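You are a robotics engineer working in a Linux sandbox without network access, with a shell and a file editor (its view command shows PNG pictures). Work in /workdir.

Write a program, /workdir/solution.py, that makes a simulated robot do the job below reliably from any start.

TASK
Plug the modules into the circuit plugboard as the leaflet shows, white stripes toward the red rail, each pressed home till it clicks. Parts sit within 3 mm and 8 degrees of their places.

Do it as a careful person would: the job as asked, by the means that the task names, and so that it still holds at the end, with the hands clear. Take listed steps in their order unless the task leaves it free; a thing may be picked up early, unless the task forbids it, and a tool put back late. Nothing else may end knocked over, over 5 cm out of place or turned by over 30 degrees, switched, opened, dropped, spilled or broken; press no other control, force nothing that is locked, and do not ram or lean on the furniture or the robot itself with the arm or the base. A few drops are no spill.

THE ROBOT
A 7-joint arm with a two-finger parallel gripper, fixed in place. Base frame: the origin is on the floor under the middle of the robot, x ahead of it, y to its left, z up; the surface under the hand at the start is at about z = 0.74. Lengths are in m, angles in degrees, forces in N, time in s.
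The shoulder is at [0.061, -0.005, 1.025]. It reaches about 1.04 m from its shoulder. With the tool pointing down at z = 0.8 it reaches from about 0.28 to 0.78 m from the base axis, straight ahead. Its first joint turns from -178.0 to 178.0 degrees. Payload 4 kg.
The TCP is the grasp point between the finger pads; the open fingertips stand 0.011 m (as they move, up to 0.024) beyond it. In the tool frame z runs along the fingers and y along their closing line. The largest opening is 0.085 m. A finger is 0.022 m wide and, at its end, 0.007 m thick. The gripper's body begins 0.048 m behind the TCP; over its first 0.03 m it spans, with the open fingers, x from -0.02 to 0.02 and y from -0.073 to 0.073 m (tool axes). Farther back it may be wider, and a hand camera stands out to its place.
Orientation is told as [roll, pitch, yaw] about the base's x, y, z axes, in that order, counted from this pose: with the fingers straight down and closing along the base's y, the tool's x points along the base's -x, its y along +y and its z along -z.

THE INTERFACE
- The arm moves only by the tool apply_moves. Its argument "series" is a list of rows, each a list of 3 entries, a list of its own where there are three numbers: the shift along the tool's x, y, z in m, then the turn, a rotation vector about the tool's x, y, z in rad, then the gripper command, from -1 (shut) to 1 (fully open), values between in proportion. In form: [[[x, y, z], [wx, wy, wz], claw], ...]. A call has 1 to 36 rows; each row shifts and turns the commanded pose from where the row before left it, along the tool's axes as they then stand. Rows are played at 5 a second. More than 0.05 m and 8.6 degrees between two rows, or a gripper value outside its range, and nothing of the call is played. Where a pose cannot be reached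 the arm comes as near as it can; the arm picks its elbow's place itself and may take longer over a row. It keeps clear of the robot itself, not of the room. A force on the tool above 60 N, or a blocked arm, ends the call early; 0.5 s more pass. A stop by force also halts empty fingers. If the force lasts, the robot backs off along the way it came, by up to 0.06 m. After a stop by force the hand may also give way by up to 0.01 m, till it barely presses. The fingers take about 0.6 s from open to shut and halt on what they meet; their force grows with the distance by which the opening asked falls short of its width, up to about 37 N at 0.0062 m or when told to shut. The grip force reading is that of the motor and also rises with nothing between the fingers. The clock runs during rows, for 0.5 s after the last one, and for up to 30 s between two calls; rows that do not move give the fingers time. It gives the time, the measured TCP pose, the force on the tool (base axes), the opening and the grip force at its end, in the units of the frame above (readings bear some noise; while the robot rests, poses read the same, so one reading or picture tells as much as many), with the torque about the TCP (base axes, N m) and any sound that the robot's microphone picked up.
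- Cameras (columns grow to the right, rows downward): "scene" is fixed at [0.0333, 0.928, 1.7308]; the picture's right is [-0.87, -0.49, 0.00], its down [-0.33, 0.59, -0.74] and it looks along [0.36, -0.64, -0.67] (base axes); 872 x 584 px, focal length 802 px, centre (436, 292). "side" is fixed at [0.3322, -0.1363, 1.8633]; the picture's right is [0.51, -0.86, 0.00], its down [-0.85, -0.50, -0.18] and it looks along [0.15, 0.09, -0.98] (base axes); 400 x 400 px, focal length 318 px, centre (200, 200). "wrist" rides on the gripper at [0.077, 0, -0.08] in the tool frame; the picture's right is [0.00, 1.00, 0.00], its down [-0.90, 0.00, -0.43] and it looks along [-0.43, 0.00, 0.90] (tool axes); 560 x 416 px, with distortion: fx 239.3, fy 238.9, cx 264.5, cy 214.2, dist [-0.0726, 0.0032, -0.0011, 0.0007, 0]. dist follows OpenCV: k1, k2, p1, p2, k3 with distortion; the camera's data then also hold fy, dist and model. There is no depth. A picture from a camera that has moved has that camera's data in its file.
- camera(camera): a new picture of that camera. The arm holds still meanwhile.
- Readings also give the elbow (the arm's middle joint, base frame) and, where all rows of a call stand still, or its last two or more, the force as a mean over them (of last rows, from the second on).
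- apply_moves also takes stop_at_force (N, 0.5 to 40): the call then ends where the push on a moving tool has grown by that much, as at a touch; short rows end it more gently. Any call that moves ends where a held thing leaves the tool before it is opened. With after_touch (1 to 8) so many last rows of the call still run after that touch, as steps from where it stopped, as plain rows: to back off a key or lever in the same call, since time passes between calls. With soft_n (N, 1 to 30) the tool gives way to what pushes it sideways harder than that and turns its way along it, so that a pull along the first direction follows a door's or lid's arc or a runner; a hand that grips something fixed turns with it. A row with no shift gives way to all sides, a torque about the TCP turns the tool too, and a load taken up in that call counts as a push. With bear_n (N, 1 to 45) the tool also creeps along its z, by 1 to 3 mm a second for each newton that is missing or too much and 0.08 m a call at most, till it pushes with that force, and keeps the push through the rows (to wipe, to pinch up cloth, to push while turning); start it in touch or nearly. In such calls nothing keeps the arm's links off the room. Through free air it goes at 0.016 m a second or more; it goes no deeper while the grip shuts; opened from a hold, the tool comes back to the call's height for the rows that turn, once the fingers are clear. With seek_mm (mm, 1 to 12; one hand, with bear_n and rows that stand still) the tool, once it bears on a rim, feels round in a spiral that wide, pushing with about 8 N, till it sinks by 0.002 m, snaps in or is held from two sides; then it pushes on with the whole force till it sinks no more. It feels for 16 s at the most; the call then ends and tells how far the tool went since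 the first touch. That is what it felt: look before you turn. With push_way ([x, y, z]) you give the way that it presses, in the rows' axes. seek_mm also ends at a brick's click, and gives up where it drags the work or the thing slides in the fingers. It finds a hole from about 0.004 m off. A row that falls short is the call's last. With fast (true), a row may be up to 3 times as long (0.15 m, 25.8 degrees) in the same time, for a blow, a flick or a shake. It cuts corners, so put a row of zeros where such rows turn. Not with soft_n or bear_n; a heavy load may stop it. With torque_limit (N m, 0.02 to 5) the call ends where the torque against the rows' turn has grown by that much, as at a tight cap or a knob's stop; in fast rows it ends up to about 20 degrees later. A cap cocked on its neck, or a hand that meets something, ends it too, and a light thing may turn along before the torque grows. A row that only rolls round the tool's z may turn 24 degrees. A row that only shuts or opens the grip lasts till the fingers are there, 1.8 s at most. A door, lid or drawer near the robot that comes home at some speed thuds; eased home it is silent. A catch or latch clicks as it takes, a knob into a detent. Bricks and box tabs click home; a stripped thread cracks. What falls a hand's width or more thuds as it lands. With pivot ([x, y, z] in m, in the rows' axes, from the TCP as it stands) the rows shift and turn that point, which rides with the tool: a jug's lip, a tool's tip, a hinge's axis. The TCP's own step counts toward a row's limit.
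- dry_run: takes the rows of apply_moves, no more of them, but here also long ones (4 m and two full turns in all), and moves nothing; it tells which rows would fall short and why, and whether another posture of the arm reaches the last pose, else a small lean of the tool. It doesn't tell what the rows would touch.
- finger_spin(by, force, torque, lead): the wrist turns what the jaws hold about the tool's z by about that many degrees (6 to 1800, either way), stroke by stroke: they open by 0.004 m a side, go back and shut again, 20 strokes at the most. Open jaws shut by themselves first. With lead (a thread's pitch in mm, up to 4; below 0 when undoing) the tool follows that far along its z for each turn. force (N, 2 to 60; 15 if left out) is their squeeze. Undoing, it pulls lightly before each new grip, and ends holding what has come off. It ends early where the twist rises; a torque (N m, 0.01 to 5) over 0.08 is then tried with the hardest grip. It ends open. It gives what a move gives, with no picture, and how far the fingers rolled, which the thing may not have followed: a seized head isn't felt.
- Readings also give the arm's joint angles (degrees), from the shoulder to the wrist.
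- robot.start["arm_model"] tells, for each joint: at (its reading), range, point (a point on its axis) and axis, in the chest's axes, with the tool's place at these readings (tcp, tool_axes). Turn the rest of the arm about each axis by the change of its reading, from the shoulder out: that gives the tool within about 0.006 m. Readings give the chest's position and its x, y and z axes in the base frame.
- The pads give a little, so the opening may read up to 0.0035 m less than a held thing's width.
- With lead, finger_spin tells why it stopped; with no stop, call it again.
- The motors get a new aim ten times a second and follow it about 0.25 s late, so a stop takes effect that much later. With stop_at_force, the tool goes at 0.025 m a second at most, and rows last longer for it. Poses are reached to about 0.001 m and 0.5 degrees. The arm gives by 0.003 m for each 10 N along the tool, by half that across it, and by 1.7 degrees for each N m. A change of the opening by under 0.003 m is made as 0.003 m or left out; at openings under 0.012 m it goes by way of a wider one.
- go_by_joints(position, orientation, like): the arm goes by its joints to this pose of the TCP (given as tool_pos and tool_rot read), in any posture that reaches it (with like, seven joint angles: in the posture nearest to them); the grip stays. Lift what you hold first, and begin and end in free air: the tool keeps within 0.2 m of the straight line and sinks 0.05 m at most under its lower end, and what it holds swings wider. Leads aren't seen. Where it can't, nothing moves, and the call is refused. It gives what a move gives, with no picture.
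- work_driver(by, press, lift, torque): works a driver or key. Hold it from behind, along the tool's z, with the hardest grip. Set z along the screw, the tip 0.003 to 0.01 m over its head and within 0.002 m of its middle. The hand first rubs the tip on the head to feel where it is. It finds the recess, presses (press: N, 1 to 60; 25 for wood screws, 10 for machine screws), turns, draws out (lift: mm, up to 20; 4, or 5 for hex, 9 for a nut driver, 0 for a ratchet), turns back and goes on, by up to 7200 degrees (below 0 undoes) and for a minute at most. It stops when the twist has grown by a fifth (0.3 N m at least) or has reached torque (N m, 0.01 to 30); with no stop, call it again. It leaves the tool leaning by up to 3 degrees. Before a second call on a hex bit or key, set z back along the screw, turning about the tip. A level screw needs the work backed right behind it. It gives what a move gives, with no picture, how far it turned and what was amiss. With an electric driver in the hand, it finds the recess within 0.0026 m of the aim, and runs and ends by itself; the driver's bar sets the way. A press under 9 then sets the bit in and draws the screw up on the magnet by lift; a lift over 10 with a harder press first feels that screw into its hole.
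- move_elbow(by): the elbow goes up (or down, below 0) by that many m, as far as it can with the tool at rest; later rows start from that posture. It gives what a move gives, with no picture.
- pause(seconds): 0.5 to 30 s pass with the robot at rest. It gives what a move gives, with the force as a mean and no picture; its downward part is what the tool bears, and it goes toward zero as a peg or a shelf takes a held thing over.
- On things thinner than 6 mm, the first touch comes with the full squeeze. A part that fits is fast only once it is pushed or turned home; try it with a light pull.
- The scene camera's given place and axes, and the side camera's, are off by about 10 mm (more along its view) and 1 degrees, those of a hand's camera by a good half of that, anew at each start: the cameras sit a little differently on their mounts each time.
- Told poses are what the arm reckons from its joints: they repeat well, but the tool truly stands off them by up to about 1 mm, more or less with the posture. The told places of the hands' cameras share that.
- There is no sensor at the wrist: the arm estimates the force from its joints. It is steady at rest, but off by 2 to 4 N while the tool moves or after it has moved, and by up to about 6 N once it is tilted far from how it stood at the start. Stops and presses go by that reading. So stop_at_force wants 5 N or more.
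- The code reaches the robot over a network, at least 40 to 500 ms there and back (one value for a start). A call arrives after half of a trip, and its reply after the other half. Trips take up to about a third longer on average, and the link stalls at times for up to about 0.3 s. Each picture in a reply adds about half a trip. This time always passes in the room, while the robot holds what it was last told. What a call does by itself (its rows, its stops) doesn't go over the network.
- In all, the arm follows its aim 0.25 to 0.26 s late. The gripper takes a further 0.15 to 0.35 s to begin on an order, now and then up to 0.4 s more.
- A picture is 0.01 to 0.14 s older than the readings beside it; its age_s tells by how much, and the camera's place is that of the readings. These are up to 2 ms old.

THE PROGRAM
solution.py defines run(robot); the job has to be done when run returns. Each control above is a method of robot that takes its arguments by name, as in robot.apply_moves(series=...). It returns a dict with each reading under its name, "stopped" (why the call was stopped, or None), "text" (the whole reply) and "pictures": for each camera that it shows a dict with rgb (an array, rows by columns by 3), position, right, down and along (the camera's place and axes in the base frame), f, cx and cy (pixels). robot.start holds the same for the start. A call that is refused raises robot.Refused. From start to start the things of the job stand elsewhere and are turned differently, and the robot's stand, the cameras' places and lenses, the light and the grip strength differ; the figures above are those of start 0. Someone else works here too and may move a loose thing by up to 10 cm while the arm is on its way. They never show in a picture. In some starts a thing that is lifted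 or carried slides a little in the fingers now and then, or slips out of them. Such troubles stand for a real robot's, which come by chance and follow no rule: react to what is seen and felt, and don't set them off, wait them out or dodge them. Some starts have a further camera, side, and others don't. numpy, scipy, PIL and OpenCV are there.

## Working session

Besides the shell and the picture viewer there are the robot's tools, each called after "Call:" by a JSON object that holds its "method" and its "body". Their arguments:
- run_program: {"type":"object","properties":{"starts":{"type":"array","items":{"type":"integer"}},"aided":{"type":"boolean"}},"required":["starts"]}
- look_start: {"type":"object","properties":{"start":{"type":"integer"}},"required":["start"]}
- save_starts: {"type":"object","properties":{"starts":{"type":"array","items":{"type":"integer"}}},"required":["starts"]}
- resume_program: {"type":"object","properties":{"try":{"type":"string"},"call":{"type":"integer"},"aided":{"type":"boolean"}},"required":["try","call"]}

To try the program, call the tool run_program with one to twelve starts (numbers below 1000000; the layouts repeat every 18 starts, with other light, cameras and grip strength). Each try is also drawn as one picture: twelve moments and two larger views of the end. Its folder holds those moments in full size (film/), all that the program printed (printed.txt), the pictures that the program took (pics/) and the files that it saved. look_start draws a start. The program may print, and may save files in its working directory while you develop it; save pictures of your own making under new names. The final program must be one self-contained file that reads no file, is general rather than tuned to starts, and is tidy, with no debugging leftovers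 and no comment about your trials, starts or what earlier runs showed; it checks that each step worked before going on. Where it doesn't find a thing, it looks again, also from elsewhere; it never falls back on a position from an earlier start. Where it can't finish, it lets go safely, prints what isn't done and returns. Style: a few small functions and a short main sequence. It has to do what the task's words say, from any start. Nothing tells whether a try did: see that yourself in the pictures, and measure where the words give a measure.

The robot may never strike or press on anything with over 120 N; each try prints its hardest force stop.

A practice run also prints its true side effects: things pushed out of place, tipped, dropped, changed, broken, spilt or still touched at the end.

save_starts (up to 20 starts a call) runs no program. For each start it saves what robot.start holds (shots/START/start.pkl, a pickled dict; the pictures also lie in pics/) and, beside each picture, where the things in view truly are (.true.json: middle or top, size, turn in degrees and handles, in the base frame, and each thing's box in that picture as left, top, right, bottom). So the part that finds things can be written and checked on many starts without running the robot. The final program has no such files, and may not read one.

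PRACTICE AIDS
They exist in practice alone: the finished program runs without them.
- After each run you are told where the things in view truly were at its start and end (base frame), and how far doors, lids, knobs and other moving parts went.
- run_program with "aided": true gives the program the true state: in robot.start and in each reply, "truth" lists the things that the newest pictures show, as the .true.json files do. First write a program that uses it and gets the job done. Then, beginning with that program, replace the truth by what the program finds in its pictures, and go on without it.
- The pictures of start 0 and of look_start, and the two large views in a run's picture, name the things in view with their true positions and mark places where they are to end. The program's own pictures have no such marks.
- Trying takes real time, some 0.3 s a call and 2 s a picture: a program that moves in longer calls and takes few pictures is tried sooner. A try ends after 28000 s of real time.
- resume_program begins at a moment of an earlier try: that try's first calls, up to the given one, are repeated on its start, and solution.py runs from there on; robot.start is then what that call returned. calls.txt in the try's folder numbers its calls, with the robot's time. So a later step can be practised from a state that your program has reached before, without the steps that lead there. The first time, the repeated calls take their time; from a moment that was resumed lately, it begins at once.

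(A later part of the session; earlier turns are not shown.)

```bash
cd /workdir && sed -n 60,200p runs/042_start720017/log.txt | cut -c1-260
```

```text
    122 t261 2 {} [0.7494 0.1644 0.8073] F [-1.1, 2.2, 1.7] gap 0.0517 0.0   
measure calls 123-129 pics 32-33 cpu 1.0 fuse [0.7487 0.1862 0.7804] yaw -147 tilt 90 ev [67, 70] off slot [-0.3  3.3  0.7]
take call 129 w0.038 flaw 0.5 L1 at [0.7485 0.1861 0.7987]
    132 t283 2 {} [0.7474 0.1858 0.8321] F [-0.9, -0.8, 0.4] gap 0.0435 0.1   
    134 t286 7 {'stop_at_force': 8} [0.7479 0.1857 0.7977] F [-2.0, 1.3, 1.5] gap 0.0435 0.1   
    135 t288 2 {} [0.7478 0.1857 0.7982] F [-2.0, 1.3, 1.1] gap 0.0381 44.1   
    136 t290 5 {} [0.7475 0.186  0.8341] F [-0.6, 0.0, -1.5] gap 0.0381 43.4   
take calls 129-136 pics 34-34 cpu 0.1 ev [11]
put call 136 goal [0.44   0.0669 0.751 ] tilt 90 L0 tool [0.44   0.0669 0.7693]
    138 t297 30 {} [0.4402 0.066  0.8041] F [-0.7, -0.1, 0.2] gap 0.0381 43.7   
    139 t299 6 {'stop_at_force': 12} [0.4397 0.0661 0.7774] F [-0.9, 1.1, -0.3] gap 0.0381 43.6   
    140 t301 6 {'stop_at_force': 6} [0.4405 0.066  0.7683] F [-1.3, 0.0, 2.8] gap 0.0381 44.0   
lower calls 138-140 pics 35-34 cpu 0.0 height -1.0
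    141 t303 2 {} [0.4404 0.0658 0.7675] F [-1.1, -0.1, -0.1] gap 0.0517 0.2   
    144 t306 2 {} [0.44   0.084  0.8341] F [-0.8, 1.6, -1.0] gap 0.0853 0.0   
measure calls 142-148 pics 35-36 cpu 0.9 fuse [0.4401 0.0652 0.7506] yaw 62 tilt 89 ev [93, 89] off slot [-308.5 -118.   -29.1]
take call 148 w0.038 flaw 1.3 L29 at [0.4402 0.0516 0.7686]
    152 t319 7 {'stop_at_force': 8} [0.4409 0.0518 0.7681] F [-0.5, 1.5, 0.7] gap 0.0524 0.1   
    153 t321 2 {} [0.4407 0.0518 0.768 ] F [-0.8, 1.3, 0.8] gap 0.0381 43.9   
    154 t323 5 {} [0.4404 0.0513 0.8033] F [0.0, 1.0, -0.3] gap 0.0381 43.7   
take calls 148-154 pics 37-37 cpu 0.1 ev [74]
put call 154 goal [0.7487 0.1832 0.7797] tilt 0 L60 tool [0.7487 0.1654 0.7934]
    156 t331 31 {} [0.7485 0.165  0.8287] F [0.2, 1.1, 1.0] gap 0.0381 43.5   
measure_in_hand calls 156-157 pics 38-38 cpu 0.2 slid [ 5.  -0.  -1.8] 15.5 board moved [0. 0. 0.] [0.7485 0.1837 0.8202] yaw -90 tilt 16
    158 t333 4 {'stop_at_force': 12} [0.7487 0.1674 0.8119] F [0.5, 0.5, 1.7] gap 0.0381 43.9   
    159 t335 10 {'stop_at_force': 6} [0.7486 0.167  0.8115] F [0.2, 0.9, 2.9] gap 0.0381 43.4 stopped in row 4: the force on the tool changed by as much as was asked; the commanded pose now lies on the ro  
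lower calls 157-159 pics 39-38 cpu 0.0 height 18.6
    160 t352 3 {'bear_n': 42, 'seek_mm': 4} [0.7499 0.1645 0.8101] F [2.7, -0.6, 9.6] gap 0.0381 44.0   [0.0012, -0.0027, -0.0014]
    161 t356 16 {'bear_n': 25.2, 'soft_n': 3} [0.7503 0.1642 0.8099] F [-1.7, -0.8, 25.2] gap 0.0381 43.5   
    162 t361 20 {'bear_n': 8, 'soft_n': 3} [0.7488 0.1647 0.8102] F [-2.5, -0.5, 8.4] gap 0.0381 43.0   
measure_in_hand calls 162-163 pics 39-39 cpu 0.1 slid [-4.8  0.   5.5] 0.2 board moved [0. 0. 0.] [0.7496 0.1807 0.7896] yaw -90 tilt 2
    164 t364 5 {} [0.7471 0.1661 0.8398] F [-1.5, -0.4, 1.2] gap 0.0381 43.9   
    166 t365 2 {} [0.7474 0.168  0.8315] F [0.5, 0.1, 1.2] gap 0.0381 43.9   
measure_in_hand calls 166-167 pics 40-40 cpu 0.2 slid [-0.5  0.   0.4] 0.1 board moved [0. 0. 0.] [0.7478 0.1838 0.8102] yaw -90 tilt 1
    168 t367 3 {'stop_at_force': 12} [0.748  0.1685 0.8165] F [0.7, 0.5, 0.9] gap 0.0381 43.9   
    169 t370 9 {'stop_at_force': 6} [0.7483 0.1677 0.81  ] F [-0.1, 0.2, 1.5] gap 0.0381 44.0 stopped in row 7: the force on the tool changed by as much as was asked; the commanded pose now lies on the ro  
lower calls 167-169 pics 41-40 cpu 0.0 height 9.1
    170 t387 3 {'bear_n': 42, 'seek_mm': 4} [0.7505 0.1654 0.8078] F [0.2, 5.0, 7.7] gap 0.0381 43.7   [0.0022, -0.0021, -0.0019]
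    171 t391 16 {'bear_n': 25.2, 'soft_n': 3} [0.7506 0.1654 0.8077] F [-1.1, 2.7, 24.2] gap 0.0381 43.6   
    172 t396 20 {'bear_n': 8, 'soft_n': 3} [0.7508 0.1656 0.8078] F [0.7, 2.5, 7.5] gap 0.0381 43.8   
measure_in_hand calls 172-173 pics 41-41 cpu 0.1 slid [ 0.4 -0.   1.4] 0.6 board moved [0. 0. 0.] [0.7503 0.1827 0.7858] yaw -88 tilt 0
    174 t399 2 {} [0.7507 0.1655 0.8077] F [-0.5, 1.3, 0.4] gap 0.0469 0.1   
    176 t402 1 {} [0.7512 0.1658 0.8433] F [1.0, 0.4, 0.3] gap 0.0469 0.0   
measure calls 176-182 pics 42-43 cpu 0.9 fuse [0.7499 0.1914 0.7805] yaw 107 tilt 90 ev [62, 37] off slot [0.8 8.3 0.8]
take call 182 w0.038 flaw 0.5 L10 at [0.7499 0.1882 0.7985]
    186 t423 8 {'stop_at_force': 8} [0.7492 0.1881 0.7974] F [-0.1, 0.7, 0.4] gap 0.0432 0.0   
    187 t425 2 {} [0.7497 0.1879 0.7986] F [0.1, 0.8, 0.3] gap 0.0381 44.0   
    188 t427 5 {} [0.7495 0.1878 0.8334] F [-1.8, -0.1, 0.3] gap 0.0381 44.1   
take calls 182-188 pics 44-44 cpu 0.1 ev [51]
put call 188 goal [0.44   0.0671 0.751 ] tilt 90 L10 tool [0.44  0.064 0.769]
    190 t431 15 {} [0.4399 0.0629 0.8037] F [0.1, 0.8, 0.7] gap 0.0381 43.7   
    191 t433 6 {'stop_at_force': 12} [0.4397 0.0636 0.7769] F [-0.1, 1.0, 0.9] gap 0.0381 43.7   
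    192 t435 5 {'stop_at_force': 6} [0.4403 0.0639 0.7688] F [-0.5, 0.0, 4.4] gap 0.0381 43.7   
lower calls 190-192 pics 45-44 cpu 0.0 height -0.2
    193 t437 2 {} [0.4402 0.0643 0.7667] F [-0.4, 0.4, 0.9] gap 0.0517 0.1   
measure calls 194-200 pics 45-46 cpu 1.0 fuse [0.44   0.0675 0.7505] yaw 99 tilt 89 ev [99, 93] off slot [-308.7 -116.1  -29.2]
take call 200 w0.038 flaw 1.3 L29 at [0.4402 0.0811 0.7684]
    204 t454 7 {'stop_at_force': 8} [0.4404 0.0813 0.7683] F [-0.9, 0.4, 1.0] gap 0.0524 0.0   
    205 t456 2 {} [0.4404 0.0814 0.7685] F [-1.4, 0.5, 1.2] gap 0.0381 43.9   
    206 t458 5 {} [0.4405 0.0811 0.8034] F [-1.6, 1.4, -1.2] gap 0.0381 44.1   
take calls 200-206 pics 47-47 cpu 0.1 ev [46]
put call 206 goal [0.7487 0.1836 0.7797] tilt 0 L60 tool [0.7487 0.1658 0.7934]
    208 t463 19 {} [0.7483 0.1669 0.8276] F [0.4, 0.0, 0.9] gap 0.0381 43.9   
measure_in_hand calls 208-209 pics 48-48 cpu 0.1 slid [ 1.4 -0.   2.4] 16.0 board moved [0. 0. 0.] [0.7482 0.1875 0.8138] yaw 90 tilt 16
    210 t465 3 {'stop_at_force': 12} [0.7492 0.1683 0.8167] F [0.5, -0.1, 1.5] gap 0.0381 44.1   
    211 t467 10 {'stop_at_force': 6} [0.7486 0.168  0.8115] F [0.5, -0.8, 1.7] gap 0.0381 44.1 stopped in row 7: the force on the tool changed by as much as was asked; the commanded pose now lies on the ro  
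lower calls 209-211 pics 49-48 cpu 0.0 height 12.9
    212 t485 3 {'bear_n': 42, 'seek_mm': 4} [0.7497 0.1658 0.8099] F [0.0, 3.8, 8.1] gap 0.0381 43.9   [0.0007, -0.002, -0.0015]
    213 t489 16 {'bear_n': 25.2, 'soft_n': 3} [0.75   0.1655 0.8099] F [-3.5, 2.1, 24.9] gap 0.0381 43.6   
    214 t494 20 {'bear_n': 8, 'soft_n': 3} [0.7501 0.1658 0.8101] F [2.0, 3.1, 7.3] gap 0.0381 44.3   
measure_in_hand calls 214-215 pics 49-49 cpu 0.1 slid [-0.2  0.   0.9] 0.2 board moved [0. 0. 0.] [0.7499 0.1824 0.7905] yaw 90 tilt 1
    216 t496 5 {} [0.7482 0.1649 0.8377] F [0.1, 1.4, 0.8] gap 0.0381 43.4   
    217 t497 1 {} [0.7505 0.1667 0.8452] F [1.2, 0.9, 0.9] gap 0.0381 44.2   
    219 t499 2 {} [0.7492 0.1674 0.8346] F [-0.6, 0.9, 0.3] gap 0.0381 43.6   
measure_in_hand calls 219-220 pics 50-50 cpu 0.1 slid [-0.6 -0.   0.6] 0.0 board moved [0. 0. 0.] [0.749  0.1838 0.814 ] yaw 90 tilt 0
    221 t501 4 {'stop_at_force': 12} [0.749  0.1674 0.8189] F [-0.9, -0.1, 1.3] gap 0.0381 43.4   
    222 t504 10 {'stop_at_force': 6} [0.7489 0.1674 0.8101] F [-0.1, 0.1, 2.6] gap 0.0381 43.6 stopped in row 9: the force on the tool changed by as much as was asked; the commanded pose now lies on the ro  
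lower calls 220-222 pics 51-50 cpu 0.0 height 9.9
    223 t521 3 {'bear_n': 42, 'seek_mm': 4} [0.747  0.1706 0.8077] F [-6.2, -1.1, 9.3] gap 0.0381 43.7   [-0.002, 0.0031, -0.0024]
    224 t525 16 {'bear_n': 25.2, 'soft_n': 3} [0.7473 0.1703 0.8075] F [-2.8, 0.3, 25.6] gap 0.0381 43.9   
    225 t530 20 {'bear_n': 8, 'soft_n': 3} [0.7465 0.17   0.8079] F [0.0, 0.4, 7.3] gap 0.0381 43.2   
measure_in_hand calls 225-226 pics 51-51 cpu 0.1 slid [-0.1 -0.   2. ] 0.5 board moved [0. 0. 0.] [0.7469 0.1881 0.7861] yaw 90 tilt 2
    227 t532 2 {} [0.7465 0.1699 0.8078] F [0.0, 0.6, 0.0] gap 0.0517 0.0   
    229 t535 1 {} [0.7456 0.17   0.8422] F [-0.9, 1.2, 0.6] gap 0.0517 0.0   
measure calls 229-235 pics 52-53 cpu 1.0 fuse [0.7498 0.1943 0.7806] yaw 25 tilt 90 ev [67, 52] off slot [ 0.6 11.2  0.9]
take call 235 w0.038 flaw 0.6 L0 at [0.7499 0.1913 0.7989]
    239 t556 7 {'stop_at_force': 8} [0.7499 0.191  0.7974] F [-1.4, 2.1, 0.5] gap 0.0428 0.2   
    240 t558 2 {} [0.7501 0.1912 0.7978] F [-1.3, 1.7, 1.1] gap 0.0381 43.1   
    241 t560 5 {} [0.7502 0.1909 0.8329] F [0.1, 0.7, 0.4] gap 0.0381 43.1   
take calls 235-241 pics 54-54 cpu 0.1 ev [29]
put call 241 goal [0.44   0.0671 0.751 ] tilt 90 L0 tool [0.4385 0.0645 0.7693]
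    243 t565 15 {} [0.438  0.0645 0.8037] F [-0.2, 0.3, 0.6] gap 0.0381 43.5   
    244 t567 6 {'stop_at_force': 12} [0.438  0.0646 0.7762] F [-0.1, 0.2, 1.6] gap 0.0381 43.7   
    245 t568 5 {'stop_at_force': 6} [0.4382 0.0647 0.7674] F [-0.6, -0.2, 0.8] gap 0.0381 43.7   
lower calls 243-245 pics 55-54 cpu 0.0 height -1.9
    246 t570 2 {} [0.4384 0.0645 0.7675] F [-0.6, -0.3, 1.0] gap 0.0517 0.0   
measure calls 247-253 pics 55-56 cpu 0.9 fuse [0.44   0.0671 0.7507] yaw 72 tilt 90 ev [99, 89] off slot [-308.7 -116.3  -29. ]
take call 253 w0.038 flaw 1.3 L30 at [0.4469 0.0789 0.7686]
    257 t587 8 {'stop_at_force': 8} [0.4465 0.0789 0.7681] F [-1.0, 1.0, -0.3] gap 0.0524 0.1   
    258 t589 2 {} [0.4469 0.0791 0.768 ] F [-1.2, 0.7, 0.4] gap 0.0381 43.4   
    259 t590 5 {} [0.4469 0.0788 0.8038] F [-1.3, -0.1, -1.1] gap 0.0381 43.6   
take calls 253-259 pics 57-57 cpu 0.1 ev [66]
put call 259 goal [0.7487 0.1835 0.7797] tilt 0 L60 tool [0.7488 0.1657 0.7934]
    261 t596 19 {} [0.749  0.1662 0.8279] F [0.1, 0.7, 1.2] gap 0.0381 43.4   
measure_in_hand calls 261-262 pics 58-58 cpu 0.1 slid [ 3.3  0.  -0.1] 15.7 board moved [0. 0. 0.] [0.7489 0.1856 0.817 ] yaw 90 tilt 16
    263 t598 3 {'stop_at_force': 12} [0.7489 0.1671 0.8135] F [-0.1, 1.0, 1.1] gap 0.0381 44.1   
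    264 t600 10 {'stop_at_force': 6} [0.7487 0.1681 0.8115] F [-0.2, 1.4, 2.3] gap 0.0381 43.7 stopped in row 5: the force on the tool changed by as much as was asked; the commanded pose now lies on the ro  
lower calls 262-264 pics 59-58 cpu 0.0 height 16.1
    265 t617 3 {'bear_n': 42, 'seek_mm': 4} [0.7478 0.1675 0.8104] F [1.0, -5.7, 9.9] gap 0.0381 44.1   [-0.0007, -0.0006, -0.0013]
    266 t621 16 {'bear_n': 25.2, 'soft_n': 3} [0.748  0.1664 0.81  ] F [0.2, -1.0, 24.9] gap 0.0381 43.6   
    267 t626 20 {'bear_n': 8, 'soft_n': 3} [0.7471 0.1669 0.8106] F [-0.3, -0.3, 8.1] gap 0.0381 43.8   
measure_in_hand calls 267-268 pics 59-59 cpu 0.1 slid [-1.6 -0.   2.4] 0.5 board moved [0. 0. 0.] [0.7477 0.1833 0.7922] yaw 90 tilt 2
    269 t628 5 {} [0.7444 0.1687 0.8396] F [0.1, 0.6, -0.7] gap 0.0381 43.8   
    270 t629 1 {} [0.747  0.1668 0.846 ] F [-1.4, 0.5, -0.6] gap 0.0381 43.7   
    272 t632 2 {} [0.7496 0.1666 0.8333] F [-0.2, 0.4, 0.3] gap 0.0381 44.0   
measure_in_hand calls 272-273 pics 60-60 cpu 0.1 slid [-0.5 -0.   1. ] 0.0 board moved [0. 0. 0.] [0.7496 0.183  0.8136] yaw 90 tilt 0
    274 t634 3 {'stop_at_force': 12} [0.75   0.167  0.8187] F [-0.7, 1.9, 1.5] gap 0.0381 43.6   
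    275 t636 10 {'stop_at_force': 6} [0.749  0.1671 0.81  ] F [-0.5, 1.5, 2.2] gap 0.0381 44.0 stopped in row 8: the force on the tool changed by as much as was asked; the commanded pose now lies on the ro  
lower calls 273-275 pics 61-60 cpu 0.0 height 10.5
    276 t654 3 {'bear_n': 42, 'seek_mm': 4} [0.7499 0.1633 0.8081] F [0.5, 5.2, 7.9] gap 0.0381 43.8   [0.0008, -0.0035, -0.002]
    277 t658 16 {'bear_n': 25.2, 'soft_n': 3} [0.7501 0.1632 0.808 ] F [-3.5, 2.4, 25.4] gap 0.0381 43.6   
    278 t663 20 {'bear_n': 8, 'soft_n': 3} [0.7503 0.1633 0.8081] F [0.2, 2.3, 7.2] gap 0.0381 43.9   
measure_in_hand calls 278-279 pics 61-61 cpu 0.1 slid [-0.2 -0.   1.6] 0.4 board moved [0. 0. 0.] [0.7497 0.1806 0.7871] yaw 92 tilt 1
    280 t666 5 {} [0.7488 0.1627 0.8374] F [-1.4, 0.8, 1.9] gap 0.0381 43.5   
    282 t668 2 {} [0.7467 0.1664 0.8322] F [-0.7, 0.6, 0.2] gap 0.0381 43.5   
measure_in_hand calls 282-283 pics 62-62 cpu 0.1 slid [-0.1  0.   0.4] 0.1 board moved [0. 0. 0.] [0.7463 0.1836 0.8105] yaw 91 tilt 1
    284 t670 3 {'stop_at_force': 12} [0.7482 0.1657 0.8166] F [-0.8, 1.3, 1.5] gap 0.0381 43.7   
    285 t672 9 {'stop_at_force': 6} [0.7485 0.1658 0.8083] F [-0.9, 1.2, 1.8] gap 0.0381 43.7 stopped in row 9: the force on the tool changed by as much as was asked; the commanded pose now lies on the ro  
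lower calls 283-285 pics 63-62 cpu 0.0 height 7.0
    286 t690 3 {'bear_n': 42, 'seek_mm': 4} [0.7495 0.1703 0.8047] F [2.5, 0.7, 6.8] gap 0.0381 44.0   [0.001, 0.0044, -0.0034]
    287 t694 16 {'bear_n': 25.2, 'soft_n': 3} [0.7496 0.1729 0.8016] F [-1.1, 1.6, 23.8] gap 0.0381 43.9   
    288 t699 20 {'bear_n': 8, 'soft_n': 3} [0.7491 0.172  0.8019] F [1.7, 1.6, 7.7] gap 0.0381 44.1   
measure_in_hand calls 288-289 pics 63-63 cpu 0.2 slid [-6.7 -0.  -6.4] 25.0 board moved [0. 0. 0.] [0.7489 0.1803 0.7804] yaw 90 tilt 24
    290 t701 2 {} [0.7491 0.172  0.8018] F [0.2, 1.3, 1.0] gap 0.0428 0.1   
    292 t704 1 {} [0.7504 0.1719 0.8373] F [0.0, 0.6, 1.6] gap 0.0428 0.0   
measure calls 292-298 pics 64-65 cpu 1.1 fuse [0.7471 0.1922 0.7806] yaw 174 tilt 91 ev [73, 62] off slot [-1.7  9.   0.9]
take call 298 w0.038 flaw 0.8 L2 at [0.7477 0.1843 0.7959]
    302 t724 7 {'stop_at_force': 8} [0.7482 0.1844 0.7957] F [-1.0, -0.1, -0.9] gap 0.0435 0.1   
    303 t726 2 {} [0.7482 0.1845 0.7962] F [-0.6, -0.1, 1.5] gap 0.0384 43.3   
    304 t728 5 {} [0.7474 0.1844 0.8312] F [-1.1, 1.2, 0.2] gap 0.0384 43.0   
take calls 298-304 pics 66-66 cpu 0.1 ev [37]
```

```bash
cd /workdir && cat src/p8_act.py
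```

```text
# ---------------------------------------------------------------- handling a module

def roomiest_opening(tool, width, obstacles):
    """The opening that shares the room best between the module and what stands beside it."""
    rooms = np.array([SIDE_ROOM, 0.004, 0.0055, 0.007])
    gaps = np.array([clearance(tool[None], finger_boxes(width + 2 * room), obstacles)[0] for room in rooms])
    fits = gaps >= np.minimum(rooms - 0.001, gaps[0] - 0.0002)
    return width + 2 * rooms[fits].max()


def mishap(bench, tool, what):
    """A setback at a tool pose, which plans will shun from now on."""
    bench.mishaps.append(tool)
    return Setback(what)


def take(bench, module, grip):
    """Grips a module, if a last look shows it still in its place, and lifts it."""
    arm, tool = bench.arm, module.frame @ grip.poses
    arm.opening = roomiest_opening(tool, grip.widths, bench.obstacles(module))
    if not arm.travel(shifted(tool, HOVER * way_out(tool)), bench.obstacles()):
        raise mishap(bench, tool, f"there is no clear way to the {module.kind}")
    patches = bench.patches([bench.look()], module.kind, module.place, module)
    if patches[0].seen[76:116, 76:116].mean() > 0.7 and evidence(patches, module.kind, module.frame) < PRESENT / 6:
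        raise mishap(bench, tool, f"the {module.kind} isn't under the fingers")
    arm.slide(tool, step=0.005, stop_at_force=8)
    if apart(arm.tool, tool)[0] > 0.0035:
        raise mishap(bench, tool, "the fingers met something")
    bench.held, module.hold = module, grip
    if not -0.008 < arm.grip() - grip.widths < 0.003:
        let_go(bench, module)
        raise mishap(bench, tool, f"the fingers missed the {module.kind}")
    if not arm.rise() or arm.state["ft_force"][2] < -9:
        arm.slide(tool, step=0.004, stop_at_force=20)
        let_go(bench, module)
        raise mishap(bench, tool, f"the {module.kind} doesn't come free")


def let_go(bench, module):
    """Opens the fingers and draws them off the module."""
    arm = bench.arm
    module.frame = arm.tool @ np.linalg.inv(module.hold.poses)
    arm.open(roomiest_opening(arm.tool, module.hold.widths, bench.obstacles(module)))
    bench.held = module.hold = None
    if not arm.rise(way_out(arm.aim)):
        raise Setback("the fingers don't get clear")


def lower(arm, tool, quick, beyond):
    """Goes down towards a tool pose, by feel from a height over it on; returns how far above it the tool ends."""
    arm.slide(shifted(tool, UP * quick), step=0.005, stop_at_force=12)
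    arm.slide(shifted(tool, -UP * beyond), step=0.002, stop_at_force=6)
    return arm.tool[2, 3] - tool[2, 3]


def push(arm, rows, way=np.zeros(3), **options):
    """Presses straight down for so many rows, with the tool at rest or going a level way."""
    poses = shifted(arm.aim, np.linspace(0 * way, way, rows))
    arm.play(poses, push_way=(arm.aim[:3, :3].T @ -UP).tolist(), **options)
    arm.aim[:3, 3] = arm.tool[:3, 3]


def insert(bench, module, goal, force):
    """Feels the pins of the held module into a pair of holes and pushes; tells whether they went in.

    Pins that are well in at once need no feeling round, which would only drag the board along.
    Where feeling round finds nothing, the pins may stand in tight sockets that want a firmer push.
    """
    arm = bench.arm
    arm.clicked = False
    height = lower(arm, goal @ module.hold.poses, PIN_LENGTH + 0.005, 0)
    if height > PIN_LENGTH + 0.01:
        raise Setback(f"something is in the way of the {module.kind}")
    if not arm.clicked and height > 0.45 * PIN_LENGTH:
        push(arm, 3, bear_n=force, seek_mm=4)
        if not arm.state["stopped"] and not arm.clicked:
            push(arm, 16, bear_n=0.6 * force, soft_n=3)
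        if arm.state["ft_force"][2] > 15:
            push(arm, 20, bear_n=8, soft_n=3)
    if arm.clicked:
        return True
    measure_in_hand(bench, module)
    return abs(module.frame[2, 3] - goal[2, 3]) < PIN_LENGTH / 2


def put(bench, module, goal):
    """Brings the held module to its goal and lets go; to another goal if the way is barred or it has slid too far."""
    arm, obstacles = bench.arm, bench.obstacles(module)
    for _ in range(5):
        if goal is None:
            goal = bench.plan(module).choose(module.hold[None], np.zeros(1))[1]
        tool = goal @ module.hold.poses
        if not arm.travel(shifted(tool, UP * HOVER), obstacles, module.load()):
            bench.mishaps.append(tool)
            goal = None
            continue
        if not upright(goal):
            lower(arm, tool, 0.008, 0.002)
            return let_go(bench, module)
        measure_in_hand(bench, module)
        if grip_costs(arm, shifted(goal, UP * 0.004), module.hold[None], obstacles)[0] > 12:
            goal = None
            continue
        in_board = goal[2, 3] > BOARD_TOP + BODY[2] / 2
        if in_board:
            goal = min(bench.next_slots(), key=lambda slot: apart(slot, goal)[1])
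        if insert(bench, module, goal, 42 if in_board else 10):
            return let_go(bench, module)
        arm.rise()
    raise mishap(bench, tool, f"the {module.kind} doesn't find its holes")


def touch_top(bench, module, opening, yaws, pitches):
    """Sets the fingertips on the middle of a module's top, at the first pitch and yaw that will do."""
    arm, obstacles = bench.arm, bench.obstacles(module)
    arm.opening = opening
    pitch, yaw = grid(pitches, yaws).T
    tools = pitched_pose(module.place + UP * (abs(module.frame[2, :3]) @ BODY), yaw, pitch)
    tools = tools @ pose(position=np.outer(np.sign(pitch), (0.011, 0, 0)) - UP * fingertip(opening))
    tools = tools[arm.reaches(tools) & (clearance(tools, hand_boxes(opening), obstacles) > 0.002)]
    if not any(arm.travel(shifted(tool, UP * 0.02), bench.obstacles()) for tool in tools[:10]):
        raise Setback(f"the {module.kind} is out of reach")
    arm.slide(shifted(arm.aim, -UP * 0.024), step=0.004, stop_at_force=6)


def press_home(bench, module):
    """Presses on a module's top with the fingertips, either side of the part there, till it clicks."""
    arm, yaw = bench.arm, np.degrees(np.arctan2(bench.board[1, 0], bench.board[0, 0]))
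    touch_top(bench, module, 0.013, (yaw + 90, yaw - 90), (0, 10, -10, 20, -20))
    if not arm.clicked:
        push(arm, 20, bear_n=45, soft_n=3)
    if not arm.clicked:
        arm.slide(shifted(arm.aim, -UP * 0.005), step=0.001)
    push(arm, 20, bear_n=2, soft_n=3)
    arm.rise()


def drag_out(bench, module, plan):
    """Draws a module that lies too tight or too far for a grip to a better place, with the fingertips on its top."""
    def drawback(way):
        path = shifted(module.frame, np.outer((0.2, 0.5, 1), way) + UP * 0.002)
        blocked = clearance(path, module_boxes(module.kind), plan.obstacles).min() < 0
        taking = (plan.costs(shifted(module.frame, way), grips) + grips.flaws).min()
        return 100 * blocked + min(50, taking) + way @ module.place

    grips = square_grips()
    way = min(turn(np.outer(np.radians(range(0, 360, 30)), UP)) @ (0.05, 0, 0), key=drawback)
    touch_top(bench, module, 0.0, range(0, 360, 30), sorted(range(-60, 61, 15), key=abs))
    push(bench.arm, 15, way, bear_n=6)
    bench.arm.rise()
    module.frame = shifted(module.frame, 0.8 * way)


def free_hand(bench):
    """Lifts the fingers clear and lays down what they still hold: on the clear table, failing that right below."""
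    arm, module = bench.arm, bench.held
    arm.rise(way_out(arm.aim) if module is None else UP)
    if module is None:
        return
    if arm.holds_something():
        obstacles = bench.obstacles(module)
        tools = pitched_pose(clear_spot(bench.board, obstacles) + UP * 0.1, np.array([180, 135, 225, 90, 270]), 0)
        with contextlib.suppress(Setback):
            any(arm.travel(tool, obstacles, module.load()) for tool in tools)
    if arm.holds_something():
        arm.slide(shifted(arm.aim, UP * (TABLE_Z - arm.aim[2, 3])), step=0.005, stop_at_force=6)
    let_go(bench, module)


# ---------------------------------------------------------------- the job

def move_on(bench, module):
    """Takes a module by the best grip and brings it to the next slot, or to a stop on the way there."""
    plan, grips = bench.plan(module), all_grips()
    costs = plan.costs(module.frame, grips)
    if (costs + grips.flaws).min() > HOPELESS:
        return drag_out(bench, module, plan)
    grip, goal = plan.choose(grips, costs)
    take(bench, module, grip)
    put(bench, module, goal)


def plug_in(bench, module):
    """Works a module into the next slot, in as many grips as it takes, till it is seen to sit home.

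    One that sits home beside its slot shows that the board has moved.
    """
    presses = 0
    for _ in range(9):
        measure(bench, module)
        slots = bench.next_slots()
        offset, askew = module.place - slots[0, :3, 3], apart(slots, module.frame)[1].min()
        aside, proud, bench.arm.clicked = np.linalg.norm(offset[:2]), offset[2], False
        if aside > 0.015 or proud > PIN_LENGTH - 0.002 or askew > 12 or presses == 3:
            move_on(bench, module)
            presses, module.has_clicked = 0, bench.arm.clicked
        elif (module.has_clicked and proud < 0.0012 and askew < 4) or (presses and proud < 0.002):
            if aside > 0.0015:
                bench.board, bench.in_doubt = shifted(bench.board, offset * (1, 1, 0)), aside > 0.0035
            return
        else:
            press_home(bench, module)
            presses, module.has_clicked = presses + 1, module.has_clicked or bench.arm.clicked
    raise Setback(f"the {module.kind} doesn't get home")


def next_module(bench, attempt):
    """A module for the next step: one on the board, else the most upright; on later attempts, another."""
    kind, board = bench.todo[0].kind, BOARD_BOXES.at(bench.board)
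    modules = sorted([module for module in bench.loose if module.kind == kind], key=lambda module: -module.frame[2, 2])
    if not modules:
        raise Setback(f"no {kind} is to be seen")
    aboard = [module for module in modules if board.grown(0.004).contain(module.place - UP * 0.03)]
    return aboard[0] if aboard else modules[attempt // 2 % len(modules)]


def do_next_step(bench):
    """Does the first step that is left, looking round anew after each setback; tells whether it is done."""
    bench.mishaps = []
    for attempt in range(10):
        try:
            if bench.in_doubt:
                free_hand(bench)
                survey(bench)
            module = next_module(bench, attempt)
            plug_in(bench, module)
        except (Setback, ValueError) as setback:  # A fit that gets no data raises ValueError.
            print(f"Step {CIRCUIT.index(bench.todo[0]) + 1}: {setback}.")
            bench.in_doubt = True
        else:
            bench.loose.remove(module)
            del bench.todo[0]
            return True
    return False


def check_step(bench, step):
    """Looks whether a step's module still sits home, and sees to it if not; tells whether it does."""
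    bench.todo, bench.loose = [step], [Module(step.kind, bench.slot(step), has_clicked=True)]
    return do_next_step(bench)


def withdraw(bench):
    """Frees the hand and parks it high above the table."""
    try:
        free_hand(bench)
        bench.arm.opening = FULL_OPENING
        bench.arm.travel(pitched_pose((0.45, bench.arm.aim[1, 3] / 2, 1.0), 180, 0), bench.obstacles())
    except Setback as setback:
        print(f"The hand isn't parked: {setback}.")


def run(robot):
    bench = Bench(robot)
    done = all(do_next_step(bench) for _ in CIRCUIT) and all(check_step(bench, step) for step in CIRCUIT[::-1])
    withdraw(bench)
    if done:
        print("All modules are plugged in and sit home.")
    for step in bench.todo:
        print(f"Not done: the {step.kind} in column {step.column + 1}, row {step.row + 1}.")
```

```bash
cd /workdir && sed -n 20,60p runs/042_start720017/log.txt | cut -c1-220; echo ......; sed -n 200,235p runs/042_start720017/log.txt | cut -c1-220; cat t64.py; ls runs/042_start720017/pics | head -90 | tr '\n' ' '
```

```text
plug_in call 71 ======== step 2 fuse t=128
measure calls 71-77 pics 22-23 cpu 1.0 fuse [0.679  0.5102 0.7614] yaw -94 tilt 79 ev [96, 79] off slot [-69.7 326.8 -18.3]
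take call 77 w0.040 flaw 6.1 L17 at [0.6708 0.5116 0.7825]
    81 t147 7 {'stop_at_force': 8} [0.6705 0.512  0.7818] F [-1.4, 0.2, 1.2] gap 0.0452 0.0   
    82 t149 2 {} [0.6706 0.5119 0.7828] F [-1.1, -0.1, 1.0] gap 0.0388 43.8   
    83 t151 5 {} [0.6705 0.5124 0.8177] F [-2.2, 1.1, 0.2] gap 0.0388 43.6   
take calls 77-83 pics 24-24 cpu 0.1 ev [83]
put call 83 goal [0.44   0.0674 0.751 ] tilt 90 L6 tool [0.4409 0.0568 0.7711]
    85 t157 26 {} [0.4404 0.0568 0.8061] F [-0.4, 0.6, -1.0] gap 0.0388 43.6   
    86 t159 6 {'stop_at_force': 12} [0.4413 0.0568 0.7786] F [-1.1, 0.6, -0.6] gap 0.0388 43.3   
    87 t161 5 {'stop_at_force': 6} [0.4412 0.056  0.7716] F [-0.6, -0.1, 0.5] gap 0.0388 43.2 stopped in row 5: the force on the tool changed by as much as was asked; the commanded pose now lies on the ro  
lower calls 85-87 pics 25-24 cpu 0.0 height 0.5
    88 t163 2 {} [0.4414 0.0559 0.7716] F [-0.6, 0.1, 0.4] gap 0.0541 0.0   
measure calls 89-95 pics 25-26 cpu 1.0 fuse [0.4403 0.0668 0.7505] yaw 98 tilt 89 ev [94, 90] off slot [-308.2 -116.6  -29.2]
take call 95 w0.038 flaw 1.3 L29 at [0.4401 0.0532 0.7685]
    99 t180 7 {'stop_at_force': 8} [0.44   0.0534 0.7678] F [-1.3, 1.0, 0.6] gap 0.052 0.1   
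    100 t182 2 {} [0.4401 0.0534 0.7681] F [-1.2, 1.2, 0.8] gap 0.0381 43.4   
    101 t184 5 {} [0.4397 0.0534 0.8026] F [-0.5, 0.6, 0.5] gap 0.0381 43.4   
take calls 95-101 pics 27-27 cpu 0.1 ev [66]
put call 101 goal [0.7485 0.1833 0.7797] tilt 0 L60 tool [0.7485 0.1655 0.7934]
    103 t191 31 {} [0.7483 0.1657 0.8274] F [0.7, 0.0, 1.9] gap 0.0381 43.6   
measure_in_hand calls 103-104 pics 28-28 cpu 0.2 slid [ 3.5 -0.   0.4] 15.8 board moved [0. 0. 0.] [0.7483 0.1856 0.8165] yaw -90 tilt 16
    105 t194 3 {'stop_at_force': 12} [0.7499 0.1668 0.8148] F [-0.4, -0.2, 1.2] gap 0.0381 43.3   
    106 t196 10 {'stop_at_force': 6} [0.7485 0.1683 0.8113] F [-0.2, -0.2, 1.5] gap 0.0381 43.5 stopped in row 6: the force on the tool changed by as much as was asked; the commanded pose now lies on the ro  
lower calls 104-106 pics 29-28 cpu 0.0 height 15.7
    107 t213 3 {'bear_n': 42, 'seek_mm': 4} [0.7489 0.167  0.8096] F [-0.7, 2.9, 8.6] gap 0.0381 43.8   [0.0001, -0.0009, -0.0017]
    108 t217 16 {'bear_n': 25.2, 'soft_n': 3} [0.749  0.1668 0.8096] F [-1.2, 2.1, 23.8] gap 0.0381 44.4   
    109 t222 20 {'bear_n': 8, 'soft_n': 3} [0.7486 0.1667 0.8096] F [1.3, 1.1, 7.6] gap 0.0381 43.3   
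measure_in_hand calls 109-110 pics 29-29 cpu 0.1 slid [-1.6 -0.   2.2] 0.5 board moved [0. 0. 0.] [0.7486 0.1834 0.7911] yaw -90 tilt 1
    111 t224 5 {} [0.7466 0.1654 0.8371] F [0.1, -0.6, 0.6] gap 0.0381 43.8   
    112 t225 1 {} [0.7482 0.1669 0.8449] F [-1.0, 0.6, 0.0] gap 0.0381 43.7   
    114 t227 2 {} [0.7483 0.1672 0.8337] F [-0.5, -0.4, -0.1] gap 0.0381 43.8   
measure_in_hand calls 114-115 pics 30-30 cpu 0.1 slid [-0.5  0.   0.9] 0.0 board moved [0. 0. 0.] [0.7483 0.1837 0.8138] yaw -90 tilt 0
    116 t229 4 {'stop_at_force': 12} [0.7485 0.1669 0.818 ] F [0.7, -0.4, 0.1] gap 0.0381 43.8   
    117 t232 10 {'stop_at_force': 6} [0.7481 0.167  0.8097] F [0.0, 0.4, 0.8] gap 0.0381 43.4 stopped in row 7: the force on the tool changed by as much as was asked; the commanded pose now lies on the ro  
lower calls 115-117 pics 31-30 cpu 0.0 height 10.3
    118 t249 3 {'bear_n': 42, 'seek_mm': 4} [0.7496 0.1649 0.8073] F [2.2, 6.0, 9.2] gap 0.0381 43.6   [0.0013, -0.0018, -0.0023]
    119 t253 16 {'bear_n': 25.2, 'soft_n': 3} [0.7497 0.165  0.8073] F [-2.2, 3.2, 24.9] gap 0.0381 43.5   
    120 t258 20 {'bear_n': 8, 'soft_n': 3} [0.7494 0.1646 0.8073] F [0.0, 3.5, 7.3] gap 0.0381 43.6   
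measure_in_hand calls 120-121 pics 31-31 cpu 0.1 slid [-0.5 -0.   1.7] 0.5 board moved [0. 0. 0.] [0.7491 0.182  0.7859] yaw -90 tilt 0
    122 t261 2 {} [0.7494 0.1644 0.8073] F [-1.1, 2.2, 1.7] gap 0.0517 0.0   
......
take calls 298-304 pics 66-66 cpu 0.1 ev [37]
put call 304 goal [0.44   0.0672 0.751 ] tilt 90 L0 tool [0.44   0.0752 0.7663]
    306 t735 30 {} [0.4392 0.0751 0.8017] F [-1.3, -0.6, 0.2] gap 0.0381 43.6   
    307 t737 6 {'stop_at_force': 12} [0.4393 0.0753 0.7746] F [-0.9, 0.0, 1.6] gap 0.0381 43.2   
    308 t739 6 {'stop_at_force': 6} [0.44   0.0748 0.7665] F [-1.5, -0.6, 4.9] gap 0.0381 42.9   
lower calls 306-308 pics 67-66 cpu 0.0 height 0.2
    309 t741 2 {} [0.4397 0.0748 0.7665] F [-1.1, 0.0, -0.2] gap 0.052 0.1   
  SETBACK in plug_in call 310 pic 66: the fuse doesn't get home []
free_hand call 310 FREE HAND
survey calls 311-341 pics 67-76 cpu 35.7 board [0.6908 0.0677 0.7697] -89.9 mount [ 0.0019 -0.0059  0.    ] boxes 21 holes 10 modules 13/13
plug_in call 341 ======== step 2 fuse t=776
measure calls 341-347 pics 77-78 cpu 1.0 fuse [0.4392 0.0663 0.7505] yaw -156 tilt 90 ev [103, 99] off slot [-309.5 -117.5  -29.2]
take call 347 w0.038 flaw 1.3 L30 at [0.4392 0.0526 0.7683]
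    351 t821 7 {'stop_at_force': 8} [0.4392 0.053  0.7683] F [0.0, 0.6, 1.7] gap 0.0524 0.0   
    352 t823 2 {} [0.4393 0.0528 0.7686] F [0.1, 0.7, 1.7] gap 0.0381 43.5   
    353 t825 5 {} [0.4397 0.0514 0.8036] F [-0.6, 0.3, 0.0] gap 0.0381 43.7   
take calls 347-353 pics 79-79 cpu 0.1 ev [67]
put call 353 goal [0.7487 0.1837 0.7797] tilt 0 L60 tool [0.7487 0.1659 0.7934]
    355 t832 31 {} [0.7486 0.1655 0.8267] F [-0.4, 0.6, 1.6] gap 0.0381 44.0   
measure_in_hand calls 355-356 pics 80-80 cpu 0.1 slid [-1.1  0.   0.9] 0.1 board moved [0. 0. 0.] [0.7487 0.1835 0.8116] yaw 90 tilt 0
    357 t834 3 {'stop_at_force': 12} [0.7484 0.1653 0.8127] F [-0.4, 0.3, 1.0] gap 0.0381 43.8   
    358 t837 10 {'stop_at_force': 6} [0.7492 0.1658 0.8038] F [1.0, 0.3, 2.7] gap 0.0381 43.2 stopped in row 9: the force on the tool changed by as much as was asked; the commanded pose now lies on the ro  
lower calls 356-358 pics 81-80 cpu 0.0 height 8.9
    359 t843 3 {'bear_n': 42, 'seek_mm': 4} [0.7493 0.1647 0.7924] F [-2.2, 0.5, 5.5] gap 0.0381 44.0 stopped in row 3: it sank and bears again, or is held from two sides; the commanded pose is now the measured o snap [0
    360 t844 2 {} [0.7498 0.1647 0.7919] F [-0.5, 1.4, 2.9] gap 0.0428 0.1   
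measure calls 361-367 pics 81-82 cpu 0.9 fuse [0.749  0.1832 0.7803] yaw 91 tilt 0 ev [63, 66] off slot [ 0.2 -0.2  0.6]
plug_in call 367 ======== step 3 red lamp t=852
measure calls 367-373 pics 83-84 cpu 1.0 red lamp [0.8012 0.2779 0.7597] yaw 177 tilt 92 ev [101, 102] off slot [168.5 152.5 -20. ]
take call 373 w0.038 flaw 1.3 L33 at [0.795  0.2647 0.7768]
    377 t870 7 {'stop_at_force': 8} [0.7949 0.2644 0.7771] F [-0.5, 1.0, 1.7] gap 0.052 0.1   
    378 t872 2 {} [0.7948 0.2644 0.7775] F [-0.7, 0.9, 1.6] gap 0.0381 44.2   
    379 t873 5 {} [0.7944 0.2649 0.8121] F [1.1, 0.5, 0.6] gap 0.0381 43.7   
take calls 373-379 pics 85-85 cpu 0.1 ev [101]
put call 379 goal [0.6327 0.1254 0.7797] tilt 0 L60 tool [0.6327 0.1076 0.7934]
    381 t881 32 {} [0.6327 0.1072 0.8281] F [0.6, 1.7, 2.0] gap 0.0381 44.0   
measure_in_hand calls 381-382 pics 86-86 cpu 0.1 slid [-0.1  0.   1.1] 1.9 board moved [ 1.2 -1.   0. ] [0.6325 0.1259 0.8137] yaw -90 tilt 2
import glob,os,cv2,sys,json,numpy as np
r='runs/'+sys.argv[1]; names=sys.argv[2:]
calls=[l.split() for l in open(r+'/calls.txt')]
fs=sorted(glob.glob(r+'/pics/*_wrist.png'))[1:]
k=0;t0=0;seg=[]
for c in calls:
    t=float(c[1])
    if c[3]=='camera':
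        n=os.path.basename(fs[k])[:3]
        if n in names or (not names and max(seg,default=0)>10): print(n,'call',c[0],seg,json.load(open(fs[k][:-4]+'.json'))['position'])
        seg=[];k+=1
    elif c[3]!='dry_run': seg.append(round(t-t0,1))
    t0=t
if names:
    ims=[cv2.resize(cv2.imread(f'{r}/pics/{n}_wrist.png'),None,fx=.75,fy=.75,interpolation=cv2.INTER_AREA) for n in names]
    for im,n in zip(ims,names): cv2.putText(im,n,(5,20),0,0.7,(0,0,255),2)
    while len(ims)%3: ims.append(ims[0]*0)
    cv2.imwrite('v/a.png',np.vstack([np.hstack(ims[i:i+3]) for i in range(0,len(ims),3)]))
000_scene.json 000_scene.png 000_side.json 000_side.png 000_wrist.json 000_wrist.png 004_wrist.json 004_wrist.png 007_wrist.json 007_wrist.png 011_wrist.json 011_wrist.png 014_wrist.json 014_wrist.png 018_wrist.json 018_wrist.png 022_wrist.json 022_wrist.png 025_wrist.json 025_wrist.png 029_wrist.json 029_wrist.png 032_wrist.json 032_wrist.png 036_wrist.json 036_wrist.png 039_wrist.json 039_wrist.png 043_wrist.json 043_wrist.png 046_wrist.json 046_wrist.png 050_wrist.json 050_wrist.png 053_wrist.json 053_wrist.png 057_wrist.json 057_wrist.png 060_wrist.json 060_wrist.png 064_wrist.json 064_wrist.png 072_wrist.json 072_wrist.png 082_wrist.json 082_wrist.png 086_wrist.json 086_wrist.png 089_wrist.json 089_wrist.png 093_wrist.json 093_wrist.png 097_wrist.json 097_wrist.png 1001_wrist.json 1001_wrist.png 1004_wrist.json 1004_wrist.png 111_wrist.json 111_wrist.png 114_wrist.json 114_wrist.png 118_wrist.json 118_wrist.png 125_wrist.json 125_wrist.png 132_wrist.json 132_wrist.png 138_wrist.json 138_wrist.png 145_wrist.json 145_wrist.png 151_wrist.json 151_wrist.png 154_wrist.json 154_wrist.png 159_wrist.json 159_wrist.png 172_wrist.json 172_wrist.png 175_wrist.json 175_wrist.png 179_wrist.json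 179_wrist.png 185_wrist.json 185_wrist.png 193_wrist.json 193_wrist.png 197_wrist.json 197_wrist.png 
```

```bash
cd /workdir && grep -n "def measure_in_hand" -A62 src/*.py | cut -d- -f2- | cut -c1-160
```

```text
src/p7_look.py:197:def measure_in_hand(bench, module):
198-    """Corrects the hold on a module by a picture: it can have slid along the pads and turned between them."""
199-    view = bench.look()
200-    expected = view.tool @ np.linalg.inv(module.hold.poses)
201-    hand = finger_boxes(module.hold.widths + 0.001).at(view.tool)
202-    patch = Patch(view, expected[:3, 3], module.kind, bench.white, hand, in_hand=True)
203-    closing = abs(module.hold.poses[:3, 1]).round()
204-
205-    def scorer(blur):
206-        def score(frames):
207-            distance, angle = apart(frames, expected)
208-            surprise = 6 * np.log1p((distance / 0.002) ** 2 + (angle / 5) ** 2)
209-            return patch.score(frames, sketch(module.kind), blur) - surprise
210-        return score
211-
212-    frames = np.repeat(expected[None], 6, 0)
213-    frames, _ = climb(scorer(0.001), frames, 0.005 * (1 - closing), 0.2 * closing, 8)
214-    frames = np.concatenate([expected[None], frames])
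215-    frames, scores = climb(scorer(0.0005), frames, 0.0012 * (1 - closing), 0.05 * closing, 10)
216-    module.frame = frames[scores.argmax()]
217-    module.hold = rated_grips((np.linalg.inv(module.frame) @ view.tool)[None])[0]
218-    bench.track_board([view])
```

```bash
cd /workdir && cat > t65.py <<'E'
import glob,os,cv2,sys,numpy as np
r='runs/'+sys.argv[1]; idx=[int(a) for a in sys.argv[2:]]
fs=sorted(glob.glob(r+'/pics/*_wrist.png'),key=lambda f:int(os.path.basename(f).split('_')[0]))
ims=[]
for i in idx:
    im=cv2.imread(fs[i])[150:416,140:400]
    im=cv2.resize(im,None,fx=1.9,fy=1.9,interpolation=cv2.INTER_CUBIC)
    cv2.putText(im,f'{i} {os.path.basename(fs[i])}',(5,20),0,0.6,(0,0,255),2); ims.append(im)
while len(ims)%3: ims.append(ims[0]*0)
cv2.imwrite('v/a.png',np.vstack([np.hstack(ims[i:i+3]) for i in range(0,len(ims),3)]))
E
python3 t65.py 042_start720017 28 29 30 38 58 80
```

```text
(no output)
```

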